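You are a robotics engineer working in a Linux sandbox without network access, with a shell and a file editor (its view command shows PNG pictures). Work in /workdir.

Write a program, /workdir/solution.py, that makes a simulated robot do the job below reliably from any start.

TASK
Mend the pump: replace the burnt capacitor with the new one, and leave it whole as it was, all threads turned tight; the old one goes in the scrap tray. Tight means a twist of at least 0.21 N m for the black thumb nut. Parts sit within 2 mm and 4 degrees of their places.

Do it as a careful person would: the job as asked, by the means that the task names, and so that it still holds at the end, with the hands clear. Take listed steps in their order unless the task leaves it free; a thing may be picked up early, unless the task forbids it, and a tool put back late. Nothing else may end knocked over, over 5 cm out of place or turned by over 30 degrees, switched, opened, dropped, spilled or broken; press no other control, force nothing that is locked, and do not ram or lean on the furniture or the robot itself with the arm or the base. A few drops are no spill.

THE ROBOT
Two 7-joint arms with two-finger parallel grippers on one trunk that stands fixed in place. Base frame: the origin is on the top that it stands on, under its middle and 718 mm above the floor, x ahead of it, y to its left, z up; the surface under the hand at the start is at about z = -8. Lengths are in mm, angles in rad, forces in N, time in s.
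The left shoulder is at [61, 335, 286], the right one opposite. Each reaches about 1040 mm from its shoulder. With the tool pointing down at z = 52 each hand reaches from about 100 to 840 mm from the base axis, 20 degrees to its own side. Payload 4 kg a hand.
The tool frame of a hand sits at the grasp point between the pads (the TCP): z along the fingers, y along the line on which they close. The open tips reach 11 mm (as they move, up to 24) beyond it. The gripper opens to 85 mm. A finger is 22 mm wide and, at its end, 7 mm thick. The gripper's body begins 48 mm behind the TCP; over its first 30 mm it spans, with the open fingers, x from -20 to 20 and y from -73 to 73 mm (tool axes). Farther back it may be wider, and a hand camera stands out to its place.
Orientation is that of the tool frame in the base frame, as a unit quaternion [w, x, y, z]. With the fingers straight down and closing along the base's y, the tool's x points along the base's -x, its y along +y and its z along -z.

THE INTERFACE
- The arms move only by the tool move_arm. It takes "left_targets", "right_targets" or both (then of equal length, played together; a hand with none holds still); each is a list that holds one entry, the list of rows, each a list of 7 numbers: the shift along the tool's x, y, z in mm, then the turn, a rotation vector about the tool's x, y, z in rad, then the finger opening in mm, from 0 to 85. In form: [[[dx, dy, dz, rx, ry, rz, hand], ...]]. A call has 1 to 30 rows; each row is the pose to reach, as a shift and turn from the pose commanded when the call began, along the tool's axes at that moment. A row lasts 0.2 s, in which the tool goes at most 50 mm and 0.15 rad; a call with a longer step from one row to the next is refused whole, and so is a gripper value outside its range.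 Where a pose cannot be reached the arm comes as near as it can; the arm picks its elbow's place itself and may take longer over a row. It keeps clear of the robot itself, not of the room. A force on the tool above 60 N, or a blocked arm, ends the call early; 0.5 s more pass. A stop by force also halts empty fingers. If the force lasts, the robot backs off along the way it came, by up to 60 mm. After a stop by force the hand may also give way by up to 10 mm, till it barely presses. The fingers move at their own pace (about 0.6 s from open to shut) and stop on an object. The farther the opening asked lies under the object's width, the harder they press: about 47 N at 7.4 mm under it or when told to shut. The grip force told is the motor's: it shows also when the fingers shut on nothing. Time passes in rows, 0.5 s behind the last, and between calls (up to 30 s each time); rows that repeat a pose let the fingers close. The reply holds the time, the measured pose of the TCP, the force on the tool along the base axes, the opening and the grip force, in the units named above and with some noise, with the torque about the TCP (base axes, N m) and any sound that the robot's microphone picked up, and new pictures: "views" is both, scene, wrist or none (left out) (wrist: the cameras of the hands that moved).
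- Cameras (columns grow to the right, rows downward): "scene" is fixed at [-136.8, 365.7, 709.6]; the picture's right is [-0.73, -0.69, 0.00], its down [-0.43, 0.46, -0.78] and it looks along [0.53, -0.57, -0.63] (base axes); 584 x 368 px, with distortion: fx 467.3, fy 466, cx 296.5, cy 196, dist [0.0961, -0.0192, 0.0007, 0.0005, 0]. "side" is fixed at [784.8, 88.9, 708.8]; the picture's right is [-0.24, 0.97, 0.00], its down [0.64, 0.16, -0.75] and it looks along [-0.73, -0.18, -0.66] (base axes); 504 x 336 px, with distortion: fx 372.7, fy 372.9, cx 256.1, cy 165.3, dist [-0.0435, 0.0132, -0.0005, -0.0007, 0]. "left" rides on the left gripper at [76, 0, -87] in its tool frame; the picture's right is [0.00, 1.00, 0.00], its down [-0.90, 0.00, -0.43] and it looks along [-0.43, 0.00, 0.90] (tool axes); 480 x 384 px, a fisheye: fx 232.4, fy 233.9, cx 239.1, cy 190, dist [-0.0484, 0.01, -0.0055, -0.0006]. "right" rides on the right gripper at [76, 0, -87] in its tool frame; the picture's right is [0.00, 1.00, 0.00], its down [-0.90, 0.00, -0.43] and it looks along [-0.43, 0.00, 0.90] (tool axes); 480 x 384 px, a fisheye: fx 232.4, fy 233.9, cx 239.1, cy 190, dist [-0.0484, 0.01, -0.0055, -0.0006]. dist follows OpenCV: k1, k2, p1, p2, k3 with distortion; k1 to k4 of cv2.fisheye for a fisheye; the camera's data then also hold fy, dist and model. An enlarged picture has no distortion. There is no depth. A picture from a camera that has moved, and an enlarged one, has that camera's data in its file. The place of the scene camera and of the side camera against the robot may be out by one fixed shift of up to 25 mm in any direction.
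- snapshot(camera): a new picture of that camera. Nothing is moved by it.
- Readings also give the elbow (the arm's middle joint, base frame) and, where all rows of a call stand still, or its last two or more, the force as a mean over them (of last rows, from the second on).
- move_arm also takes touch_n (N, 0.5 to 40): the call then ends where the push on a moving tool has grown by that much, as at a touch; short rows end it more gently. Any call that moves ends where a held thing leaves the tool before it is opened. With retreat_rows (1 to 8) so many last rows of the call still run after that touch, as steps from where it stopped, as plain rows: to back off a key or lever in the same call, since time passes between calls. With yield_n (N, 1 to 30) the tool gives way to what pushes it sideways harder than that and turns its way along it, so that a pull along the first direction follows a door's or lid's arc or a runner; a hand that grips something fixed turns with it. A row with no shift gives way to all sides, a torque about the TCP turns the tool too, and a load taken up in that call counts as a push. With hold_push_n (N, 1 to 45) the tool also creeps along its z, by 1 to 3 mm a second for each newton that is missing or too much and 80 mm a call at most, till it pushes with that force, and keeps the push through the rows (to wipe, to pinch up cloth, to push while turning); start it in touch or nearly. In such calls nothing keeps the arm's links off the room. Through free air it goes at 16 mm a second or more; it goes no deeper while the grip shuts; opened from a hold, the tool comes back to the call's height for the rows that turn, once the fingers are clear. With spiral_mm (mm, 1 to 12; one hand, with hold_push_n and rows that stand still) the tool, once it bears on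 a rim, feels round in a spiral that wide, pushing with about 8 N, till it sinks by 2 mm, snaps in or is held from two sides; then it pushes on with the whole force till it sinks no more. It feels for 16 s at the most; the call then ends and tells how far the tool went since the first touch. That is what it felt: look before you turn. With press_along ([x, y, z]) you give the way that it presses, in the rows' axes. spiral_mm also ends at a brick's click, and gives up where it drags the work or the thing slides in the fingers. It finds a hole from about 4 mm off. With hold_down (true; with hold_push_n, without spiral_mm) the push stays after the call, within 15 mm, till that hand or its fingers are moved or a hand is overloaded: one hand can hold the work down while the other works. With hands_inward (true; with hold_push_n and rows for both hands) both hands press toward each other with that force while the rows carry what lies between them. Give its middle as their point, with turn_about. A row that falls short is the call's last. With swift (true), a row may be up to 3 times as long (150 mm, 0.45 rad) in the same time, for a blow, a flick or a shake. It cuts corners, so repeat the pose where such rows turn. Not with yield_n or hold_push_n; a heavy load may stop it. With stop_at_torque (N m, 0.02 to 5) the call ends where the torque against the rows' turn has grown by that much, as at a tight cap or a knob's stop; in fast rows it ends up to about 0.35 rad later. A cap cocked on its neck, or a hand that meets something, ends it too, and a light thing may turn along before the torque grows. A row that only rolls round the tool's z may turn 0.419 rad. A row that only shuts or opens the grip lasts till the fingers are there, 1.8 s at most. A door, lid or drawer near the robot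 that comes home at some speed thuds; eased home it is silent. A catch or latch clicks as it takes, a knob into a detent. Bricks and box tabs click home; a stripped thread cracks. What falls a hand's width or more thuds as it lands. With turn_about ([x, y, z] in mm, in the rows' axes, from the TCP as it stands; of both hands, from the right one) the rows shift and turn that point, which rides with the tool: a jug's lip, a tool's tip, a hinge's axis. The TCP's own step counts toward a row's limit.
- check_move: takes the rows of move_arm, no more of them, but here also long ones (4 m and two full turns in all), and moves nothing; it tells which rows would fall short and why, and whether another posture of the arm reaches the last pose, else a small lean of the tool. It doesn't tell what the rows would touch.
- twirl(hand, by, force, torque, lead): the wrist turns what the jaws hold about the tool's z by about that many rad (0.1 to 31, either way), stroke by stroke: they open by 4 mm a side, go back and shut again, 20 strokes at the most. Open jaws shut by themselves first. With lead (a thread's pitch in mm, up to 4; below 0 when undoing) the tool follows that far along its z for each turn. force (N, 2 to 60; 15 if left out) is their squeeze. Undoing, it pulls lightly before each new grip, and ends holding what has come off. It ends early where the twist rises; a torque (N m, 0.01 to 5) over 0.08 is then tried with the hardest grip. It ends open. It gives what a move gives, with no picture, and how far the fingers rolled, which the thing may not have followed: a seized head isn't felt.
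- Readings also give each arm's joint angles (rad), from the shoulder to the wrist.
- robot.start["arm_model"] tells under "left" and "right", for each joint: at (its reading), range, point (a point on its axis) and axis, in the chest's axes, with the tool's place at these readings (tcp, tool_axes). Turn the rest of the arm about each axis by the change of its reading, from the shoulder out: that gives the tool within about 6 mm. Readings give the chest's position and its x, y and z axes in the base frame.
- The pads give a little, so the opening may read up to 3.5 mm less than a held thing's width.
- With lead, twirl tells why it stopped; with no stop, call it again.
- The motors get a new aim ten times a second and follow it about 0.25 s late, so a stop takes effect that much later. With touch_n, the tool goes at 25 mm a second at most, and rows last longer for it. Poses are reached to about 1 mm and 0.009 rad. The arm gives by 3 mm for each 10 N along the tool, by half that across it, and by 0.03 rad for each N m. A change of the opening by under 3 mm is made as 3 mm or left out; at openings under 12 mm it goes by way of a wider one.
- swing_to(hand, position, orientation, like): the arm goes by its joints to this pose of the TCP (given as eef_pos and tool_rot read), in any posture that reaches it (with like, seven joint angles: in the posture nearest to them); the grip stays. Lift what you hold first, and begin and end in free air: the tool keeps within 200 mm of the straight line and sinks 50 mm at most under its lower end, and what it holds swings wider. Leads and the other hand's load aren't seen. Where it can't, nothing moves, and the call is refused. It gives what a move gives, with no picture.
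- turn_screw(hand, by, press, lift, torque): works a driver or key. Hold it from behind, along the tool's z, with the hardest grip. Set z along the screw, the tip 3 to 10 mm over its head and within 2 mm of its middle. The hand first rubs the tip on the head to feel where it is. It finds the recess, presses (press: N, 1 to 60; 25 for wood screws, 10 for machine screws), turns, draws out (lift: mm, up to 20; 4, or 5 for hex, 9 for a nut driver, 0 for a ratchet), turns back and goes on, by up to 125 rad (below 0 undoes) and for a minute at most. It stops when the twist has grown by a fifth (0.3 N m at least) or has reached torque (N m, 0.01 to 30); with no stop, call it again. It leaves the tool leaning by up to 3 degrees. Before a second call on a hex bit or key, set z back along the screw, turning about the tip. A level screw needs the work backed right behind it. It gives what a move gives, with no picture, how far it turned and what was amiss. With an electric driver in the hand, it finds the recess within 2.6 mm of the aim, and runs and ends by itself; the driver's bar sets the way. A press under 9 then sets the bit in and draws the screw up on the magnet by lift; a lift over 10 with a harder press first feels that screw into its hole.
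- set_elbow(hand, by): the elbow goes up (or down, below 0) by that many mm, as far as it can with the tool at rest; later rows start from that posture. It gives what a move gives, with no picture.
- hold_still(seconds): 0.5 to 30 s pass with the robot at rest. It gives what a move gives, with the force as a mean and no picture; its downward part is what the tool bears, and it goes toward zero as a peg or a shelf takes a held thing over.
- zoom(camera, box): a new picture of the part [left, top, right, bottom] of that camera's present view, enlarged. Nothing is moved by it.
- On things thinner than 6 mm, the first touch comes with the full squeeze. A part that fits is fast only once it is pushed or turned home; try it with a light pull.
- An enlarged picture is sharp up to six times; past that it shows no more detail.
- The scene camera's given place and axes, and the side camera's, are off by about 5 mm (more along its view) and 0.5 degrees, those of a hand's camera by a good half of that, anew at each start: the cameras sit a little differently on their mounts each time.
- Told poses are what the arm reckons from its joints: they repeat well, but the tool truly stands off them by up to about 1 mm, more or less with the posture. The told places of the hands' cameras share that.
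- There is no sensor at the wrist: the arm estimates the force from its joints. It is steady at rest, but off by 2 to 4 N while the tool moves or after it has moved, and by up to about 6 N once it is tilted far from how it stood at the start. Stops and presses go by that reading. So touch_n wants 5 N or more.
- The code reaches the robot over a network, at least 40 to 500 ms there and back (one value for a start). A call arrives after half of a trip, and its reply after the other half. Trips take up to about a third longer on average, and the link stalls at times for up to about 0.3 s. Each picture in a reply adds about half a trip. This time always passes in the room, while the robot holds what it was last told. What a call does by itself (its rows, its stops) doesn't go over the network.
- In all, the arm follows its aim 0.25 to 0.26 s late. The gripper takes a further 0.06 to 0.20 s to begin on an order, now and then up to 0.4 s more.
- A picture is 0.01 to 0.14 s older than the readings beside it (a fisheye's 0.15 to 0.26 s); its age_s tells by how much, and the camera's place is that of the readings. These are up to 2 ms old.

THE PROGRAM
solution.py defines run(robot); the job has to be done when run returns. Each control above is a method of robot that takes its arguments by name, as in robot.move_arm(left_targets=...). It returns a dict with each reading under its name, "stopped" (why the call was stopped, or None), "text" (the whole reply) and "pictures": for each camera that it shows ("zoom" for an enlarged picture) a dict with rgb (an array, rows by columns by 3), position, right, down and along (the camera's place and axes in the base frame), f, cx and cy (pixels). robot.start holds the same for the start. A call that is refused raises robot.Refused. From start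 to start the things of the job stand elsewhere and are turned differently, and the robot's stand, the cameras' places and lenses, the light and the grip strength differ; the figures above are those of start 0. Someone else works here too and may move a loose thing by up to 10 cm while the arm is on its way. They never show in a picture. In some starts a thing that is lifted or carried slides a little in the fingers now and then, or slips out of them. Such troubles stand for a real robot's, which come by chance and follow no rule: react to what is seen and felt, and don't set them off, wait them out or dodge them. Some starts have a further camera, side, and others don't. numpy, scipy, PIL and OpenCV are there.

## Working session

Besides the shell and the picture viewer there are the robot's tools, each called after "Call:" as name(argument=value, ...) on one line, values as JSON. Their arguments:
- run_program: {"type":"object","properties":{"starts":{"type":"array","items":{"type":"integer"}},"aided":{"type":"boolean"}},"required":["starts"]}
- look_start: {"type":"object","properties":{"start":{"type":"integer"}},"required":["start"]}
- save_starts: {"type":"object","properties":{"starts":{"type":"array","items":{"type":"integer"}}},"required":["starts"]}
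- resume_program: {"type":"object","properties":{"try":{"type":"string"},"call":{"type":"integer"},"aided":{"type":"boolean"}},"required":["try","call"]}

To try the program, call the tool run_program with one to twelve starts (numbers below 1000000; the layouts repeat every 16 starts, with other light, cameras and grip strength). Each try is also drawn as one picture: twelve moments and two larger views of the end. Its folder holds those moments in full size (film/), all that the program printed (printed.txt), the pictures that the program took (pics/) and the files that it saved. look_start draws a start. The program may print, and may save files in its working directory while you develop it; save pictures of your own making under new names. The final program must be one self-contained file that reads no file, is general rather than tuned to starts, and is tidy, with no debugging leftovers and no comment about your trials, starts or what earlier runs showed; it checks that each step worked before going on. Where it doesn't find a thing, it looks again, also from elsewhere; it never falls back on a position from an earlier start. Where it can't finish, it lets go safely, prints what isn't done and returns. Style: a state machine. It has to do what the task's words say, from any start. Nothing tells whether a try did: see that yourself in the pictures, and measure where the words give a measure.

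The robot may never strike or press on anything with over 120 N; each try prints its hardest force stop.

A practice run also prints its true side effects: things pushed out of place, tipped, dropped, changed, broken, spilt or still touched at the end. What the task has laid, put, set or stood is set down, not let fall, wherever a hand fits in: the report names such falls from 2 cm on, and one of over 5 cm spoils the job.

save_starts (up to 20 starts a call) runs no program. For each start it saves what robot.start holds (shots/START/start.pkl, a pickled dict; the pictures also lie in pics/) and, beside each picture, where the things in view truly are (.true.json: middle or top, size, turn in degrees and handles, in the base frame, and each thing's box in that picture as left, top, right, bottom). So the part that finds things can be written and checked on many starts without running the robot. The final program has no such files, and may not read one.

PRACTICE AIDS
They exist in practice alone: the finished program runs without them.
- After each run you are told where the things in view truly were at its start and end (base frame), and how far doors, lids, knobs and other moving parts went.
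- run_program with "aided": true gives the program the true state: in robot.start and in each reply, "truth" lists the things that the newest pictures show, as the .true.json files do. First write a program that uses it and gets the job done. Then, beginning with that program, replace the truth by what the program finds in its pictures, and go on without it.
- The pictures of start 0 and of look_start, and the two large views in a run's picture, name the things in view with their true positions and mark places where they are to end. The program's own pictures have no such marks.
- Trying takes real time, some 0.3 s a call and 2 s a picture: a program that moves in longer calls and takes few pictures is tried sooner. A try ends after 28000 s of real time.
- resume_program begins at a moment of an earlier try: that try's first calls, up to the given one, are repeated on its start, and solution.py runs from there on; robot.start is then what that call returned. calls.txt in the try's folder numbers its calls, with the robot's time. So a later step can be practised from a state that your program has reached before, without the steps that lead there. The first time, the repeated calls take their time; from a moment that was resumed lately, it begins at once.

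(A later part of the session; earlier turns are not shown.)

```bash
cd /workdir; wc -l src/*.py; cat src/10_geom.py src/20_arm.py
```

```text
  146 src/10_geom.py
  103 src/20_arm.py
  288 src/30_motion.py
   64 src/40_eye.py
   73 src/45_parts.py
  273 src/50_see.py
   65 src/55_find.py
  281 src/70_bench.py
   78 src/75_grasps.py
  548 src/80_job.py
 1919 total
import collections
import contextlib
import copy
import functools
import itertools
import math

import cv2
import numpy as np
from scipy import ndimage
from scipy.optimize import least_squares
from scipy.sparse.csgraph import dijkstra
from scipy.spatial.transform import Rotation
from scipy.stats import qmc

HANDS = ("left", "right")
X, Y, Z = np.eye(3)


class Trouble(Exception):
    """A step did not work out; the state machine decides what comes next."""


class Barred(Trouble):
    """An arm cannot get where it is needed."""


class Missing(Trouble):
    def __init__(self, name):
        super().__init__(f"the {name} is not where it was")
        self.name = name


# ---------------------------------------------------------------- geometry

def unit(v):
    v = np.asarray(v, float)
    return v / (np.linalg.norm(v, axis=-1, keepdims=True) + 1e-12)


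def turn(vector):
    return Rotation.from_rotvec(vector).as_matrix()


def turn_vector(matrix):
    return Rotation.from_matrix(matrix).as_rotvec()


def quaternion(T):
    return np.roll(Rotation.from_matrix(T[:3, :3]).as_quat(), 1).tolist()


def wrap(angle, period=2 * math.pi):
    return (angle + period / 2) % period - period / 2


def heading(angle):
    return np.array([math.cos(angle), math.sin(angle), 0.0])


def bearing(v):
    return math.atan2(v[1], v[0])


def pose(position=(0, 0, 0), axes=np.eye(3)):
    T = np.eye(4)
    T[:3, :3], T[:3, 3] = axes, position
    return T


def shift(x=0.0, y=0.0, z=0.0):
    return pose((x, y, z))


def spin(vector):
    return pose(axes=turn(vector))


def frame(position, z, x):
    """The pose with this z axis whose x axis is as near to x as can be."""
    z = unit(z)
    y = unit(np.cross(z, x))
    return pose(position, np.column_stack([np.cross(y, z), y, z]))


def upright(position, yaw):
    return frame(position, Z, heading(yaw))


def downward(position, yaw):
    """A tool pose with the fingers down and the camera on the side that yaw names."""
    return frame(position, -Z, heading(yaw))


def inverse(T):
    return pose(-T[:3, :3].T @ T[:3, 3], T[:3, :3].T)


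def apply(T, points):
    return np.asarray(points, float) @ T[:3, :3].T + T[:3, 3]


def nudged(T, step):
    """T moved by a shift and a rotation vector along its own axes."""
    return T @ pose(step[:3], turn(step[3:6]))


def gap(A, B):
    """The distance and the angle between two poses."""
    return np.linalg.norm(A[:3, 3] - B[:3, 3]), np.linalg.norm(turn_vector(A[:3, :3].T @ B[:3, :3]))


def line(A, B, step=40.0, angle=0.13):
    """The poses after A on the straight way to B."""
    D = inverse(A) @ B
    whole = np.r_[D[:3, 3], turn_vector(D[:3, :3])]
    n = max(1, math.ceil(np.linalg.norm(whole[:3]) / step), math.ceil(np.linalg.norm(whole[3:]) / angle))
    return [nudged(A, whole * i / n) for i in range(1, n + 1)]


def ring(radius, z=0.0, n=40):
    return np.array([radius * heading(a) + z * Z for a in np.arange(n) * 2 * math.pi / n])


def oblong(middle, length, width):
    return middle + np.array([(-1, -1, 0), (1, -1, 0), (1, 1, 0), (-1, 1, 0)]) * (length / 2, width / 2, 0)


class Solid:
    """A box (three half sizes) or a cylinder along z (radius, half length)."""

    def __init__(self, T, *half):
        self.to_own, self.half = inverse(T), np.array(half, float)

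    def distance(self, points):
        p = np.abs(apply(self.to_own, points))
        if len(self.half) == 2:
            p = np.stack([np.hypot(p[..., 0], p[..., 1]), p[..., 2]], -1)
        p = p - self.half
        return np.linalg.norm(np.maximum(p, 0), axis=-1) + np.minimum(p.max(-1), 0)


def rod(a, b, radius):
    a, b = np.array(a, float), np.array(b, float)
    return Solid(frame((a + b) / 2, b - a, [0.6, 0.7, 0.1]), radius, np.linalg.norm(b - a) / 2)


# ---------------------------------------------------------------- the robot's own shape

MAST = [rod((0, 0, -20), (0, 0, 85), 48), Solid(shift(-15, 0, 92), 88, 34, 16),
        rod((0, 0, 90), (-270, 0, 1100), 22)]


def finger_reach(opening):
    """How far the finger tips stand out beyond the TCP."""
    return 24.0 - 13.0 * (opening / 85.0) ** 2.4


def hand_balls(opening):
    """The hand as balls (x, y, z, radius) in the tool frame."""
    y, tip = opening / 2, finger_reach(opening)
    balls = []
    for side in (-1, 1):
        balls += [(x, side * (y + 3.5), tip - z, 4.5) for x in (-7, 0, 7) for z in (4.5, 12, 20)]
        balls += [(x, side * (y + 7), tip - 31, 8) for x in (-5, 5)]
        balls += [(x, side * (y + 15), tip - 46, 13) for x in (-5, 5)]
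        balls += [(0, side * (31 + 0.55 * y), -58, 19), (0, side * 44, -78, 20), (0, side * 20, -68, 21)]
        balls += [(62, side * 26, -158, 24)]
    balls += [(0, 0, z, 44) for z in (-112, -150)] + [(0, 0, z, 47) for z in (-195, -240, -300)]
    balls += [(84, 0, -102, 25), (60, 0, -158, 27), (-56, 0, -100, 24)]
    return np.array(balls, float)


class Chain:
    """Forward and inverse kinematics of one arm, for many postures at a time."""

    def __init__(self, model, chest):
        self.at, self.range = np.array(model["at"]), np.array(model["range"])
        self.point, self.axis = apply(chest, model["point"]), unit(model["axis"]) @ chest[:3, :3].T
        tool = np.array(model["tool_axes"])
        self.tool = chest @ frame(model["tcp"], tool[2], tool[0])
        self.sense = np.sign(self.axis[6] @ self.tool[:3, 2])
        self.cross = np.cross(np.eye(3), self.axis[:, None, :])
        self.shoulder = np.r_[self.point[0, :2], self.point[1, 2]]

    def forward(self, q):
        """The tool poses, and each joint's point and axis."""
        d = (np.atleast_2d(q) - self.at)[..., None, None]
        steps = np.eye(3) + np.sin(d) * self.cross + (1 - np.cos(d)) * (self.cross @ self.cross)
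        T = np.tile(np.eye(4), (len(d), 1, 1))
        points, axes = np.zeros((2, len(d), 7, 3))
        for i in range(7):
            points[:, i] = T[:, :3, :3] @ self.point[i] + T[:, :3, 3]
            axes[:, i] = T[:, :3, :3] @ self.axis[i]
            T[:, :3, :3] = T[:, :3, :3] @ steps[:, i]
            T[:, :3, 3] = points[:, i] - T[:, :3, :3] @ self.point[i]
        return T @ self.tool, points, axes

    def solve(self, targets, seed=None):
        """Elbow-up postures for the tool poses, and the room (rad) left to the nearest joint's end."""
        targets = np.array(targets).reshape(-1, 4, 4)
        q = self.first_guess(targets) if seed is None else np.zeros((len(targets), 7)) + seed
        free = [0, 1, 3, 4, 5, 6]
        for _ in range(14):
            T, points, axes = self.forward(q)
            miss = np.c_[(targets[:, :3, 3] - T[:, :3, 3]) / 300,
                         turn_vector(targets[:, :3, :3] @ T[:, :3, :3].transpose(0, 2, 1))]
            J = np.concatenate([np.cross(axes, T[:, None, :3, 3] - points) / 300, axes], -1)[:, free]
            dq = np.linalg.solve(J @ J.transpose(0, 2, 1) + 1e-4 * np.eye(6), J @ miss[..., None])[..., 0]
            q[:, free] += dq / np.maximum(1, np.abs(dq).max(1, keepdims=True) / 0.6)
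            if np.abs(miss).max() < 1e-4:
                break
        if seed is None:
            q = wrap(q)
        room = np.minimum(q - self.range[:, 0], self.range[:, 1] - q)
        room[:, 3] = np.minimum(room[:, 3] * 2, q[:, 3] - 0.25)
        room[:, 5] = np.minimum(room[:, 5], q[:, 5] - 0.1)
        return q, np.where(np.abs(miss).max(1) < 2e-3, room.min(1), -1.0)

    def first_guess(self, targets):
        links = np.linalg.norm([self.point[3] - self.point[1], self.point[5] - self.point[3]], axis=1)
        wrist = targets[:, :3, 3] - np.linalg.norm(self.tool[:3, 3] - self.point[5]) * targets[:, :3, 2] - self.shoulder
        reach = np.linalg.norm(wrist, axis=1)
        q = np.zeros((len(targets), 7))
        q[:, 0] = np.arctan2(wrist[:, 1], wrist[:, 0]) * self.axis[0, 2]
        q[:, 3] = np.arccos(np.clip((reach ** 2 - links @ links) / (2 * links.prod()), -0.95, 0.99))
        q[:, 1] = np.arccos(wrist[:, 2] / reach) - np.arctan2(links[1] * np.sin(q[:, 3]),
                                                              links[0] + links[1] * np.cos(q[:, 3]))
        for joint, moved, wanted in ((4, 5, None), (5, 6, targets[:, :3, 2]), (6, None, targets[:, :3, 0])):
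            T, points, axes = self.forward(q)
            about = axes[:, joint]
            if joint == 4:
                now, wanted = axes[:, 5], np.cross(T[:, :3, 2], targets[:, :3, 2])
            else:
                now = T[:, :3, 2 if joint == 5 else 0]
            q[:, joint] = np.arctan2((np.cross(now, wanted) * about).sum(1), (now * wanted).sum(1))
        return q

    def balls(self, q, opening, load=()):
        """The hand, what it holds and the arm as balls in the base frame, and how many belong to the hand."""
        T, p, _ = self.forward(q)
        own = np.vstack([hand_balls(opening), np.reshape(load, (-1, 4))])
        hand = own[:, :3] @ T[:, :3, :3].transpose(0, 2, 1) + T[:, None, :3, 3]
        links = [(5, 3, t, 47) for t in np.linspace(0, 1, 6)] + [(3, 1, t, 50) for t in np.linspace(0, 1, 8)]
        arm = np.stack([p[:, a] + (p[:, b] - p[:, a]) * t for a, b, t, _ in links], 1)
        column = np.tile(self.shoulder - np.outer(np.arange(1, 6) * 55.0, Z), (len(T), 1, 1))
        return (np.concatenate([hand, arm, column], 1),
                np.r_[own[:, 3], [link[3] for link in links], [52] * 5], len(own))
```

```bash
cd /workdir; cat src/30_motion.py src/40_eye.py
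```

```text
# ---------------------------------------------------------------- moving

class Rig:
    """The robot with its latest readings, its two arms and what is known to stand in their way."""

    def __init__(self, robot):
        self.robot, self.readings = robot, dict(robot.start)
        self.table = 0.0
        self.solids, self.heard = {}, []
        self.whim, self.dice = 0.0, np.random.default_rng(0)      # after a failure, choices vary
        chest = pose(robot.start["chest position"], np.array(robot.start["chest axes"]).T)
        self.arms = [Arm(self, name, Chain(robot.start["arm_model"][name], chest)) for name in HANDS]
        self.arms[0].other, self.arms[1].other = self.arms[1], self.arms[0]

    def call(self, control, **arguments):
        try:
            reply = getattr(self.robot, control)(**arguments)
        except self.robot.Refused as refusal:
            raise Trouble(f"{control} was refused: {refusal}") from None
        self.readings.update(reply)
        self.heard += [text for text in reply["text"].splitlines() if text.startswith("heard")]
        return reply

    def distance(self, points, ignore=()):
        """From each point to the nearest thing on the table."""
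        return np.min([np.full(np.shape(points)[:-1], 1e3)]
                      + [solid.distance(points) for name, solids in self.solids.items() if name not in ignore
                         for solid in solids], axis=0)


class Arm:
    def __init__(self, rig, name, chain):
        self.rig, self.name, self.chain, self.other = rig, name, chain, None
        self.side = 1 if name == "left" else -1
        self.opening = min(85.0, self.width)
        self.holds, self.grasp, self.held_width, self.load = None, None, 0.0, ()
        self.aim = self.pose
        self.eye = Eye(self, rig.readings["pictures"][name])

    def reading(self, what):
        return np.array(self.rig.readings[f"{self.name}_{what}"], float)

    @property
    def pose(self):
        return pose(self.reading("eef_pos"), Rotation.from_quat(np.roll(self.reading("tool_rot"), -1)).as_matrix())

    @property
    def joints(self):
        return self.reading("joint angles")

    @property
    def width(self):
        return float(self.reading("grip_width"))

    @property
    def squeezes(self):
        return self.reading("finger_force") > 5 and self.width > 8

    @property
    def posture(self):
        """The elbow-up posture for the present pose."""
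        q, room = self.chain.solve(self.pose)
        q[0, 6] = self.joints[6] + wrap(q[0, 6] - self.joints[6])
        return q[0] if room[0] > -1 else self.joints

    @contextlib.contextmanager
    def supposed_at(self, T, opening):
        """For planning ahead: meanwhile the arm counts as standing there."""
        readings = self.rig.readings
        self.rig.readings = {**readings, f"{self.name}_joint angles": self.chain.solve(T)[0][0],
                             f"{self.name}_eef_pos": T[:3, 3], f"{self.name}_tool_rot": quaternion(T),
                             f"{self.name}_grip_width": opening}
        try:
            yield
        finally:
            self.rig.readings = readings

    def balls(self):
        centres, radii, _ = self.chain.balls(self.joints, self.width, self.load)
        return centres[0], radii

    def gaps(self, q, opening, ignore=(), other=True):
        """For each posture, the least distance to the table and its things, and that to the rest of the robot.

        The robot's own parts count a little nearer than they are. With other=False the other arm is taken
        to be out of the way but for its column."""
        centres, radii, n = self.chain.balls(q, opening, self.load)
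        hand, links, link_radii = centres[:, :n], centres[:, :n + 14], radii[:n + 14]
        sway, margins = np.r_[np.zeros(n), np.linspace(0, 60, 6)], np.r_[np.full(n, 5), np.full(14, 12)]
        above = hand[..., 2] - radii[:n] - self.rig.table
        things = [self.rig.distance(centres[:, :n + 6], ignore) - radii[:n + 6] - sway,
                  np.where((above > -1) & (radii[:n] < 16), 1e3, above) if "table" in ignore else above]
        robot = [ball_gaps(links, link_radii, *(part[0 if other else -6:] for part in self.other.balls())) - 10,
                 ball_gaps(hand, radii[:n], centres[:, n + 9:], radii[n + 9:]) - 12]
        robot += [solid.distance(links) - link_radii - margins for solid in MAST]
        return np.hstack(things).min(1), np.hstack(robot).min(1)

    def clearance(self, *arguments):
        return np.minimum(*self.gaps(*arguments))

    def rate(self, poses, opening, ignore=(), back=60.0, other=False):
        """How good each tool pose is, by the joints' room and the clearance there and that far back; -inf if unfit."""
        poses = np.reshape(poses, (-1, 4, 4))
        q, room = self.chain.solve(poses)
        rating, fit = np.full(len(poses), -np.inf), np.flatnonzero(room > 0.03)
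        if len(fit):
            q_back, room_back = self.chain.solve(poses[fit] @ shift(z=-back), q[fit])
            room = np.minimum(room[fit], room_back)
            free = np.minimum(*(self.clearance(p, opening, ignore, other) for p in (q[fit], q_back)))
            rating[fit] = np.where((room > 0.03) & (free > 0), 0, -np.inf) + 10 * np.log(np.clip(room / 0.5, 0.01, 1))
            rating[fit] += 8 * np.log(np.clip((free + 2) / 27, 0.01, 1)) - 0.5 * np.abs(q[fit, 6] - self.joints[6])
            rating[fit] -= 6 * np.clip(np.abs(q[fit, 0]) - 1.2, 0, None)
        return rating

    def ranked(self, poses, opening, costs=0.0, ignore=(), back=60.0, other=False):
        """The fit ones of the tool poses, the best first."""
        rating = self.rate(poses, opening, ignore, back, other) - costs
        rating += self.rig.whim * self.rig.dice.random(len(rating))
        if not np.any(rating > -np.inf):
            raise Barred(f"the {self.name} hand finds no room there")
        return np.reshape(poses, (-1, 4, 4))[[i for i in np.argsort(-rating) if rating[i] > -np.inf]]

    def act(self, control, **arguments):
        """One of the robot's own manoeuvres."""
        reply = self.rig.call(control, hand=self.name, **arguments)
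        self.aim = self.pose
        if control == "twirl":
            self.opening = min(85.0, self.width)
        return reply

    def play(self, poses, opening=None, **options):
        """Runs through the poses, and tells why the robot stopped, if it did."""
        if opening is not None:
            self.opening = float(np.clip(opening, 0, 85))
        for first in range(0, len(poses), 30):
            part = poses[first:first + 30]
            moves = [inverse(self.aim) @ T for T in part]
            rows = [[*map(float, D[:3, 3]), *map(float, turn_vector(D[:3, :3])), self.opening] for D in moves]
            reply = self.rig.call("move_arm", **{f"{self.name}_targets": [rows]}, **options)
            stop = reply["stopped"] or ("out of reach" if "out of reach" in reply["text"] else None)
            self.aim = self.pose if stop or "hold_push_n" in options else part[-1]
            if self.holds and self.width < self.held_width - 3:
                raise Trouble(f"the {self.holds} slipped out of the {self.name} hand")
            if stop:
                return stop
        return None

    def go(self, T, opening=None, step=40.0, within=None):
        """Straight to the pose; with within (mm), corrected until it reads that near."""
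        stop = self.play(line(self.aim, T, step), opening)
        for _ in range(2 if within else 0):
            distance, angle = gap(self.pose, T)
            if stop or distance + 30 * angle < within + 0.1:
                break
            stop = self.play([self.aim @ inverse(self.pose) @ T] * 2)
        if stop:
            raise Trouble(f"the {self.name} arm stopped short: {stop}")

    def advance(self, distance, step=40.0):
        self.go(self.aim @ shift(z=distance), step=step)

    def rise(self, distance, step=40.0):
        self.go(shift(z=distance) @ self.aim, step=step)

    def grip(self, opening):
        self.play([self.aim], opening)

    def feel(self, T, step=1.2, force=7.0):
        """Slowly toward the pose; tells whether the tool met something on the way."""
        stop = self.play(line(self.aim, T @ inverse(self.pose) @ self.aim, step), touch_n=force)
        if stop and "as was asked" not in stop:
            raise Trouble(f"the {self.name} arm stopped short: {stop}")
        return bool(stop)

    def meets(self, T, force=10.0):
        """Feels its way to the pose more briskly. The force reading jumps at times, so a touch has to come twice."""
        return self.feel(T, 5, force) and self.feel(T, 5, force)

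    def tug(self):
        """Tells by a light pull whether the load sits fast."""
        before, height = self.aim, self.pose[2, 3]
        self.go(shift(z=4.5) @ before, step=1.0)
        fast = self.pose[2, 3] < height + 3
        self.go(before, step=2)
        return fast

    def seat(self, T, rim, sunk, doubt):
        """Pecks round the tool pose T, at which the load is home, until the load sinks to that height over it.

        Where it misses, it stands at the height of the rim; doubt is how far off T may be to the side."""
        grid = np.mgrid[-4:4.1:0.25, -4:4.1:0.25].transpose(1, 2, 0)
        chance, height = np.exp(-(grid ** 2).sum(-1) / (2 * doubt ** 2)), rim + 1
        for _ in range(12):
            spot = shift(*grid.reshape(-1, 2)[ndimage.gaussian_filter(chance, 2.4).argmax()]) @ T
            self.go(shift(z=height + 3) @ spot, step=15, within=0.4)
            self.feel(shift(z=sunk - 5) @ spot, 1.0, 12)
            *miss, height = self.pose[:3, 3] - T[:3, 3]
            if height < sunk:
                return
            chance *= 1 - 0.8 * np.exp(-(np.linalg.norm(grid - miss, axis=-1) / 0.9) ** 4)
            self.rise(height + 5 - self.aim[2, 3] + T[2, 3])
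            if height > rim + 5:
                break
        raise Trouble(f"the {self.holds} does not go in")

    def lift_elbow(self, ignore=()):
        """Left to itself, the elbow swings out and down as the hand moves and rolls."""
        wanted, T = self.posture, self.aim
        if np.abs(self.joints - wanted).max() < 0.6 or abs(wanted[6]) > 3.0:
            return
        things, robot = self.gaps(np.linspace(self.joints, wanted, 12), self.width, ignore)
        if things.min() > min(15, things[0] - 3) and robot.min() > min(0, robot[0] - 10):
            with contextlib.suppress(Trouble):
                self.act("swing_to", position=T[:3, 3].tolist(), orientation=quaternion(T), like=wanted.tolist())
                self.aim = T

    def waypoints(self, here, goal):
        """The two postures, those above and behind them, and some high over the middle of the table."""
        ends = self.chain.forward([here, goal])[0]
        near = [shift(z=max(25, height + self.rig.table - T[2, 3])) @ T for height in (150, 220, 300, 380) for T in ends]
        q, room = self.chain.solve([*near, *ends @ shift(z=-90)], np.tile([here, goal], (5, 1)))
        hubs = self.chain.solve([downward((x, y * self.side, 420), 0) for x in (190, 330, 450) for y in (-150, 100, 400)])[0]
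        hubs[:, 6] = (here[6] + goal[6]) / 2
        stops = np.vstack([q[room > -0.5], hubs])
        return np.vstack([here, goal, stops[np.all((stops > self.chain.range[:, 0]) & (stops < self.chain.range[:, 1]), 1)]])

    def route(self, goal, opening, ignore=()):
        """Postures from here to the goal posture that keep clear of everything, or None."""
        stops = self.waypoints(self.posture, goal)
        ends, end_gaps = self.chain.forward(stops[:2])[0], self.clearance(stops[:2], opening, ignore)

        @functools.cache
        def leg(a, b):
            path = np.linspace(stops[a], stops[b], 2 + int(np.abs(stops[b] - stops[a]).max() / 0.02))[1:]
            places = self.chain.forward(path)[0][:, :3, 3]
            wanted = np.minimum(20, np.min([g - 3 + 0.12 * np.linalg.norm(places - T[:3, 3], axis=1)
                                            for g, T in zip(end_gaps, ends)], axis=0))
            return path if np.all(self.clearance(path, opening, ignore) >= wanted) else None

        lengths = np.linalg.norm(stops[:, None] - stops, axis=-1) + 0.05
        while True:
            following, order = dijkstra(lengths, indices=1, return_predecessors=True)[1], [0]
            if following[0] < 0:
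                return None
            while order[-1] != 1:
                order.append(following[order[-1]])
            blocked = next((pair for pair in zip(order, order[1:]) if leg(*pair) is None), None)
            if blocked is None:
                return np.vstack([leg(*pair) for pair in zip(order, order[1:])])
            lengths[blocked] = lengths[blocked[::-1]] = np.inf

    def way(self, goals, opening, ignore=()):
        """The first of the goal poses that has a free way, and the postures along it."""
        goals, barred = np.reshape(goals, (-1, 4, 4)), []
        for T, goal, room in zip(goals, *self.chain.solve(goals)):
            if room > 0 and len(barred) < 12 and all(np.abs(goal - q)[:6].max() > 0.1 * len(barred) for q in barred):
                path = self.route(goal, opening, ignore)
                if path is not None:
                    return T, path
                barred.append(goal)
        raise Barred(f"the {self.name} arm has no free way")

    def travel(self, goals, opening=None, within=None, ignore=()):
        """Round the obstacles, with the elbow up, to the first of the goal poses that has a free way; gives it."""
        T, path = self.way(goals, max(self.width, opening or 0), ignore)
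        poses, along = [self.aim], list(self.chain.forward(path)[0][:-1]) + [T]
        for now, ahead in zip(along, along[1:]):
            distance, angle = gap(poses[-1], ahead)
            if distance > 44 or angle > 0.135:
                poses.append(now)
        self.lift_elbow(ignore)
        for leg in np.array_split(poses[1:] + [T], 1 + len(poses) // 14):
            stop = self.play(leg, opening)
            if stop:
                raise Trouble(f"the {self.name} arm stopped on its way: {stop}")
            self.lift_elbow(ignore)
        if within:
            self.go(T, within=within)
        return T


def ball_gaps(centres, radii, others, other_radii):
    """For each ball of each posture, the gap to the nearest of the other balls."""
    square = ((centres ** 2).sum(-1)[..., None] + (others ** 2).sum(-1)[..., None, :]
              - 2 * centres @ np.swapaxes(others, -1, -2))
    return (np.sqrt(np.maximum(square, 0)) - other_radii).min(-1) - radii

# ---------------------------------------------------------------- cameras

class View:
    """A picture of a hand camera. Its pose is the told one, put right by the eye's calibration."""

    def __init__(self, picture, eye):
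        self.rgb, self.eye, self.tool = picture["rgb"], eye, eye.arm.pose
        self.told = frame(picture["position"], picture["along"], picture["right"])
        self.focal = np.array([picture["f"], picture.get("fy", picture["f"])])
        self.centre = np.array([picture["cx"], picture["cy"]])
        self.bend = picture["dist"] if picture.get("model") == "fisheye" else None

    @property
    def pose(self):
        return nudged(self.told, self.eye.correction)

    def within(self, T):
        """The same view, with its place given in the frame T."""
        view = copy.copy(self)
        view.told = inverse(T) @ self.told
        return view

    def project(self, points, camera=None):
        p = apply(inverse(self.pose if camera is None else camera), points)
        if self.bend is None:
            return self.centre + self.focal * p[..., :2] / np.maximum(p[..., 2:], 1e-3)
        off = np.hypot(p[..., :1], p[..., 1:2]) + 1e-9
        angle = np.minimum(np.arctan2(off, p[..., 2:]), 1.4)
        return self.centre + self.focal * p[..., :2] / off * angle * np.polyval([*self.bend[::-1], 1], angle ** 2)

    def rays(self, pixels):
        p = (np.asarray(pixels, float) - self.centre) / self.focal
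        if self.bend is not None:
            bent = angle = np.linalg.norm(p, axis=-1, keepdims=True) + 1e-9
            for _ in range(6):
                angle = bent / np.polyval([*self.bend[::-1], 1], angle ** 2)
            p = p / bent * np.tan(angle)
        return unit(np.concatenate([p, np.ones_like(p[..., :1])], -1)) @ self.pose[:3, :3].T

    def at_height(self, pixels, z):
        rays, origin = self.rays(pixels), self.pose[:3, 3]
        return origin + rays * (z - origin[2]) / rays[..., 2:]


class Eye:
    def __init__(self, arm, picture):
        self.arm, self.correction = arm, np.zeros(6)
        self.first = View(picture, self)
        self.mount = inverse(arm.pose) @ self.first.told

    def look(self):
        return View(self.arm.rig.call("snapshot", camera=self.arm.name)["pictures"][self.arm.name], self)

    def zoom(self, point, radius):
        """An enlarged picture of the ball of that radius round the point."""
        camera = nudged(self.arm.pose @ self.mount, self.correction)
        middle = self.first.project(point, camera)
        half = np.clip(self.first.focal[0] * radius / np.linalg.norm(point - camera[:3, 3]), 25, 130)
        size = np.array(self.first.rgb.shape[1::-1])
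        middle = np.clip(middle, half, size - half)
        box = [int(round(v)) for v in (*(middle - half), *(middle + half))]
        return View(self.arm.rig.call("zoom", camera=self.arm.name, box=box)["pictures"]["zoom"], self)
```

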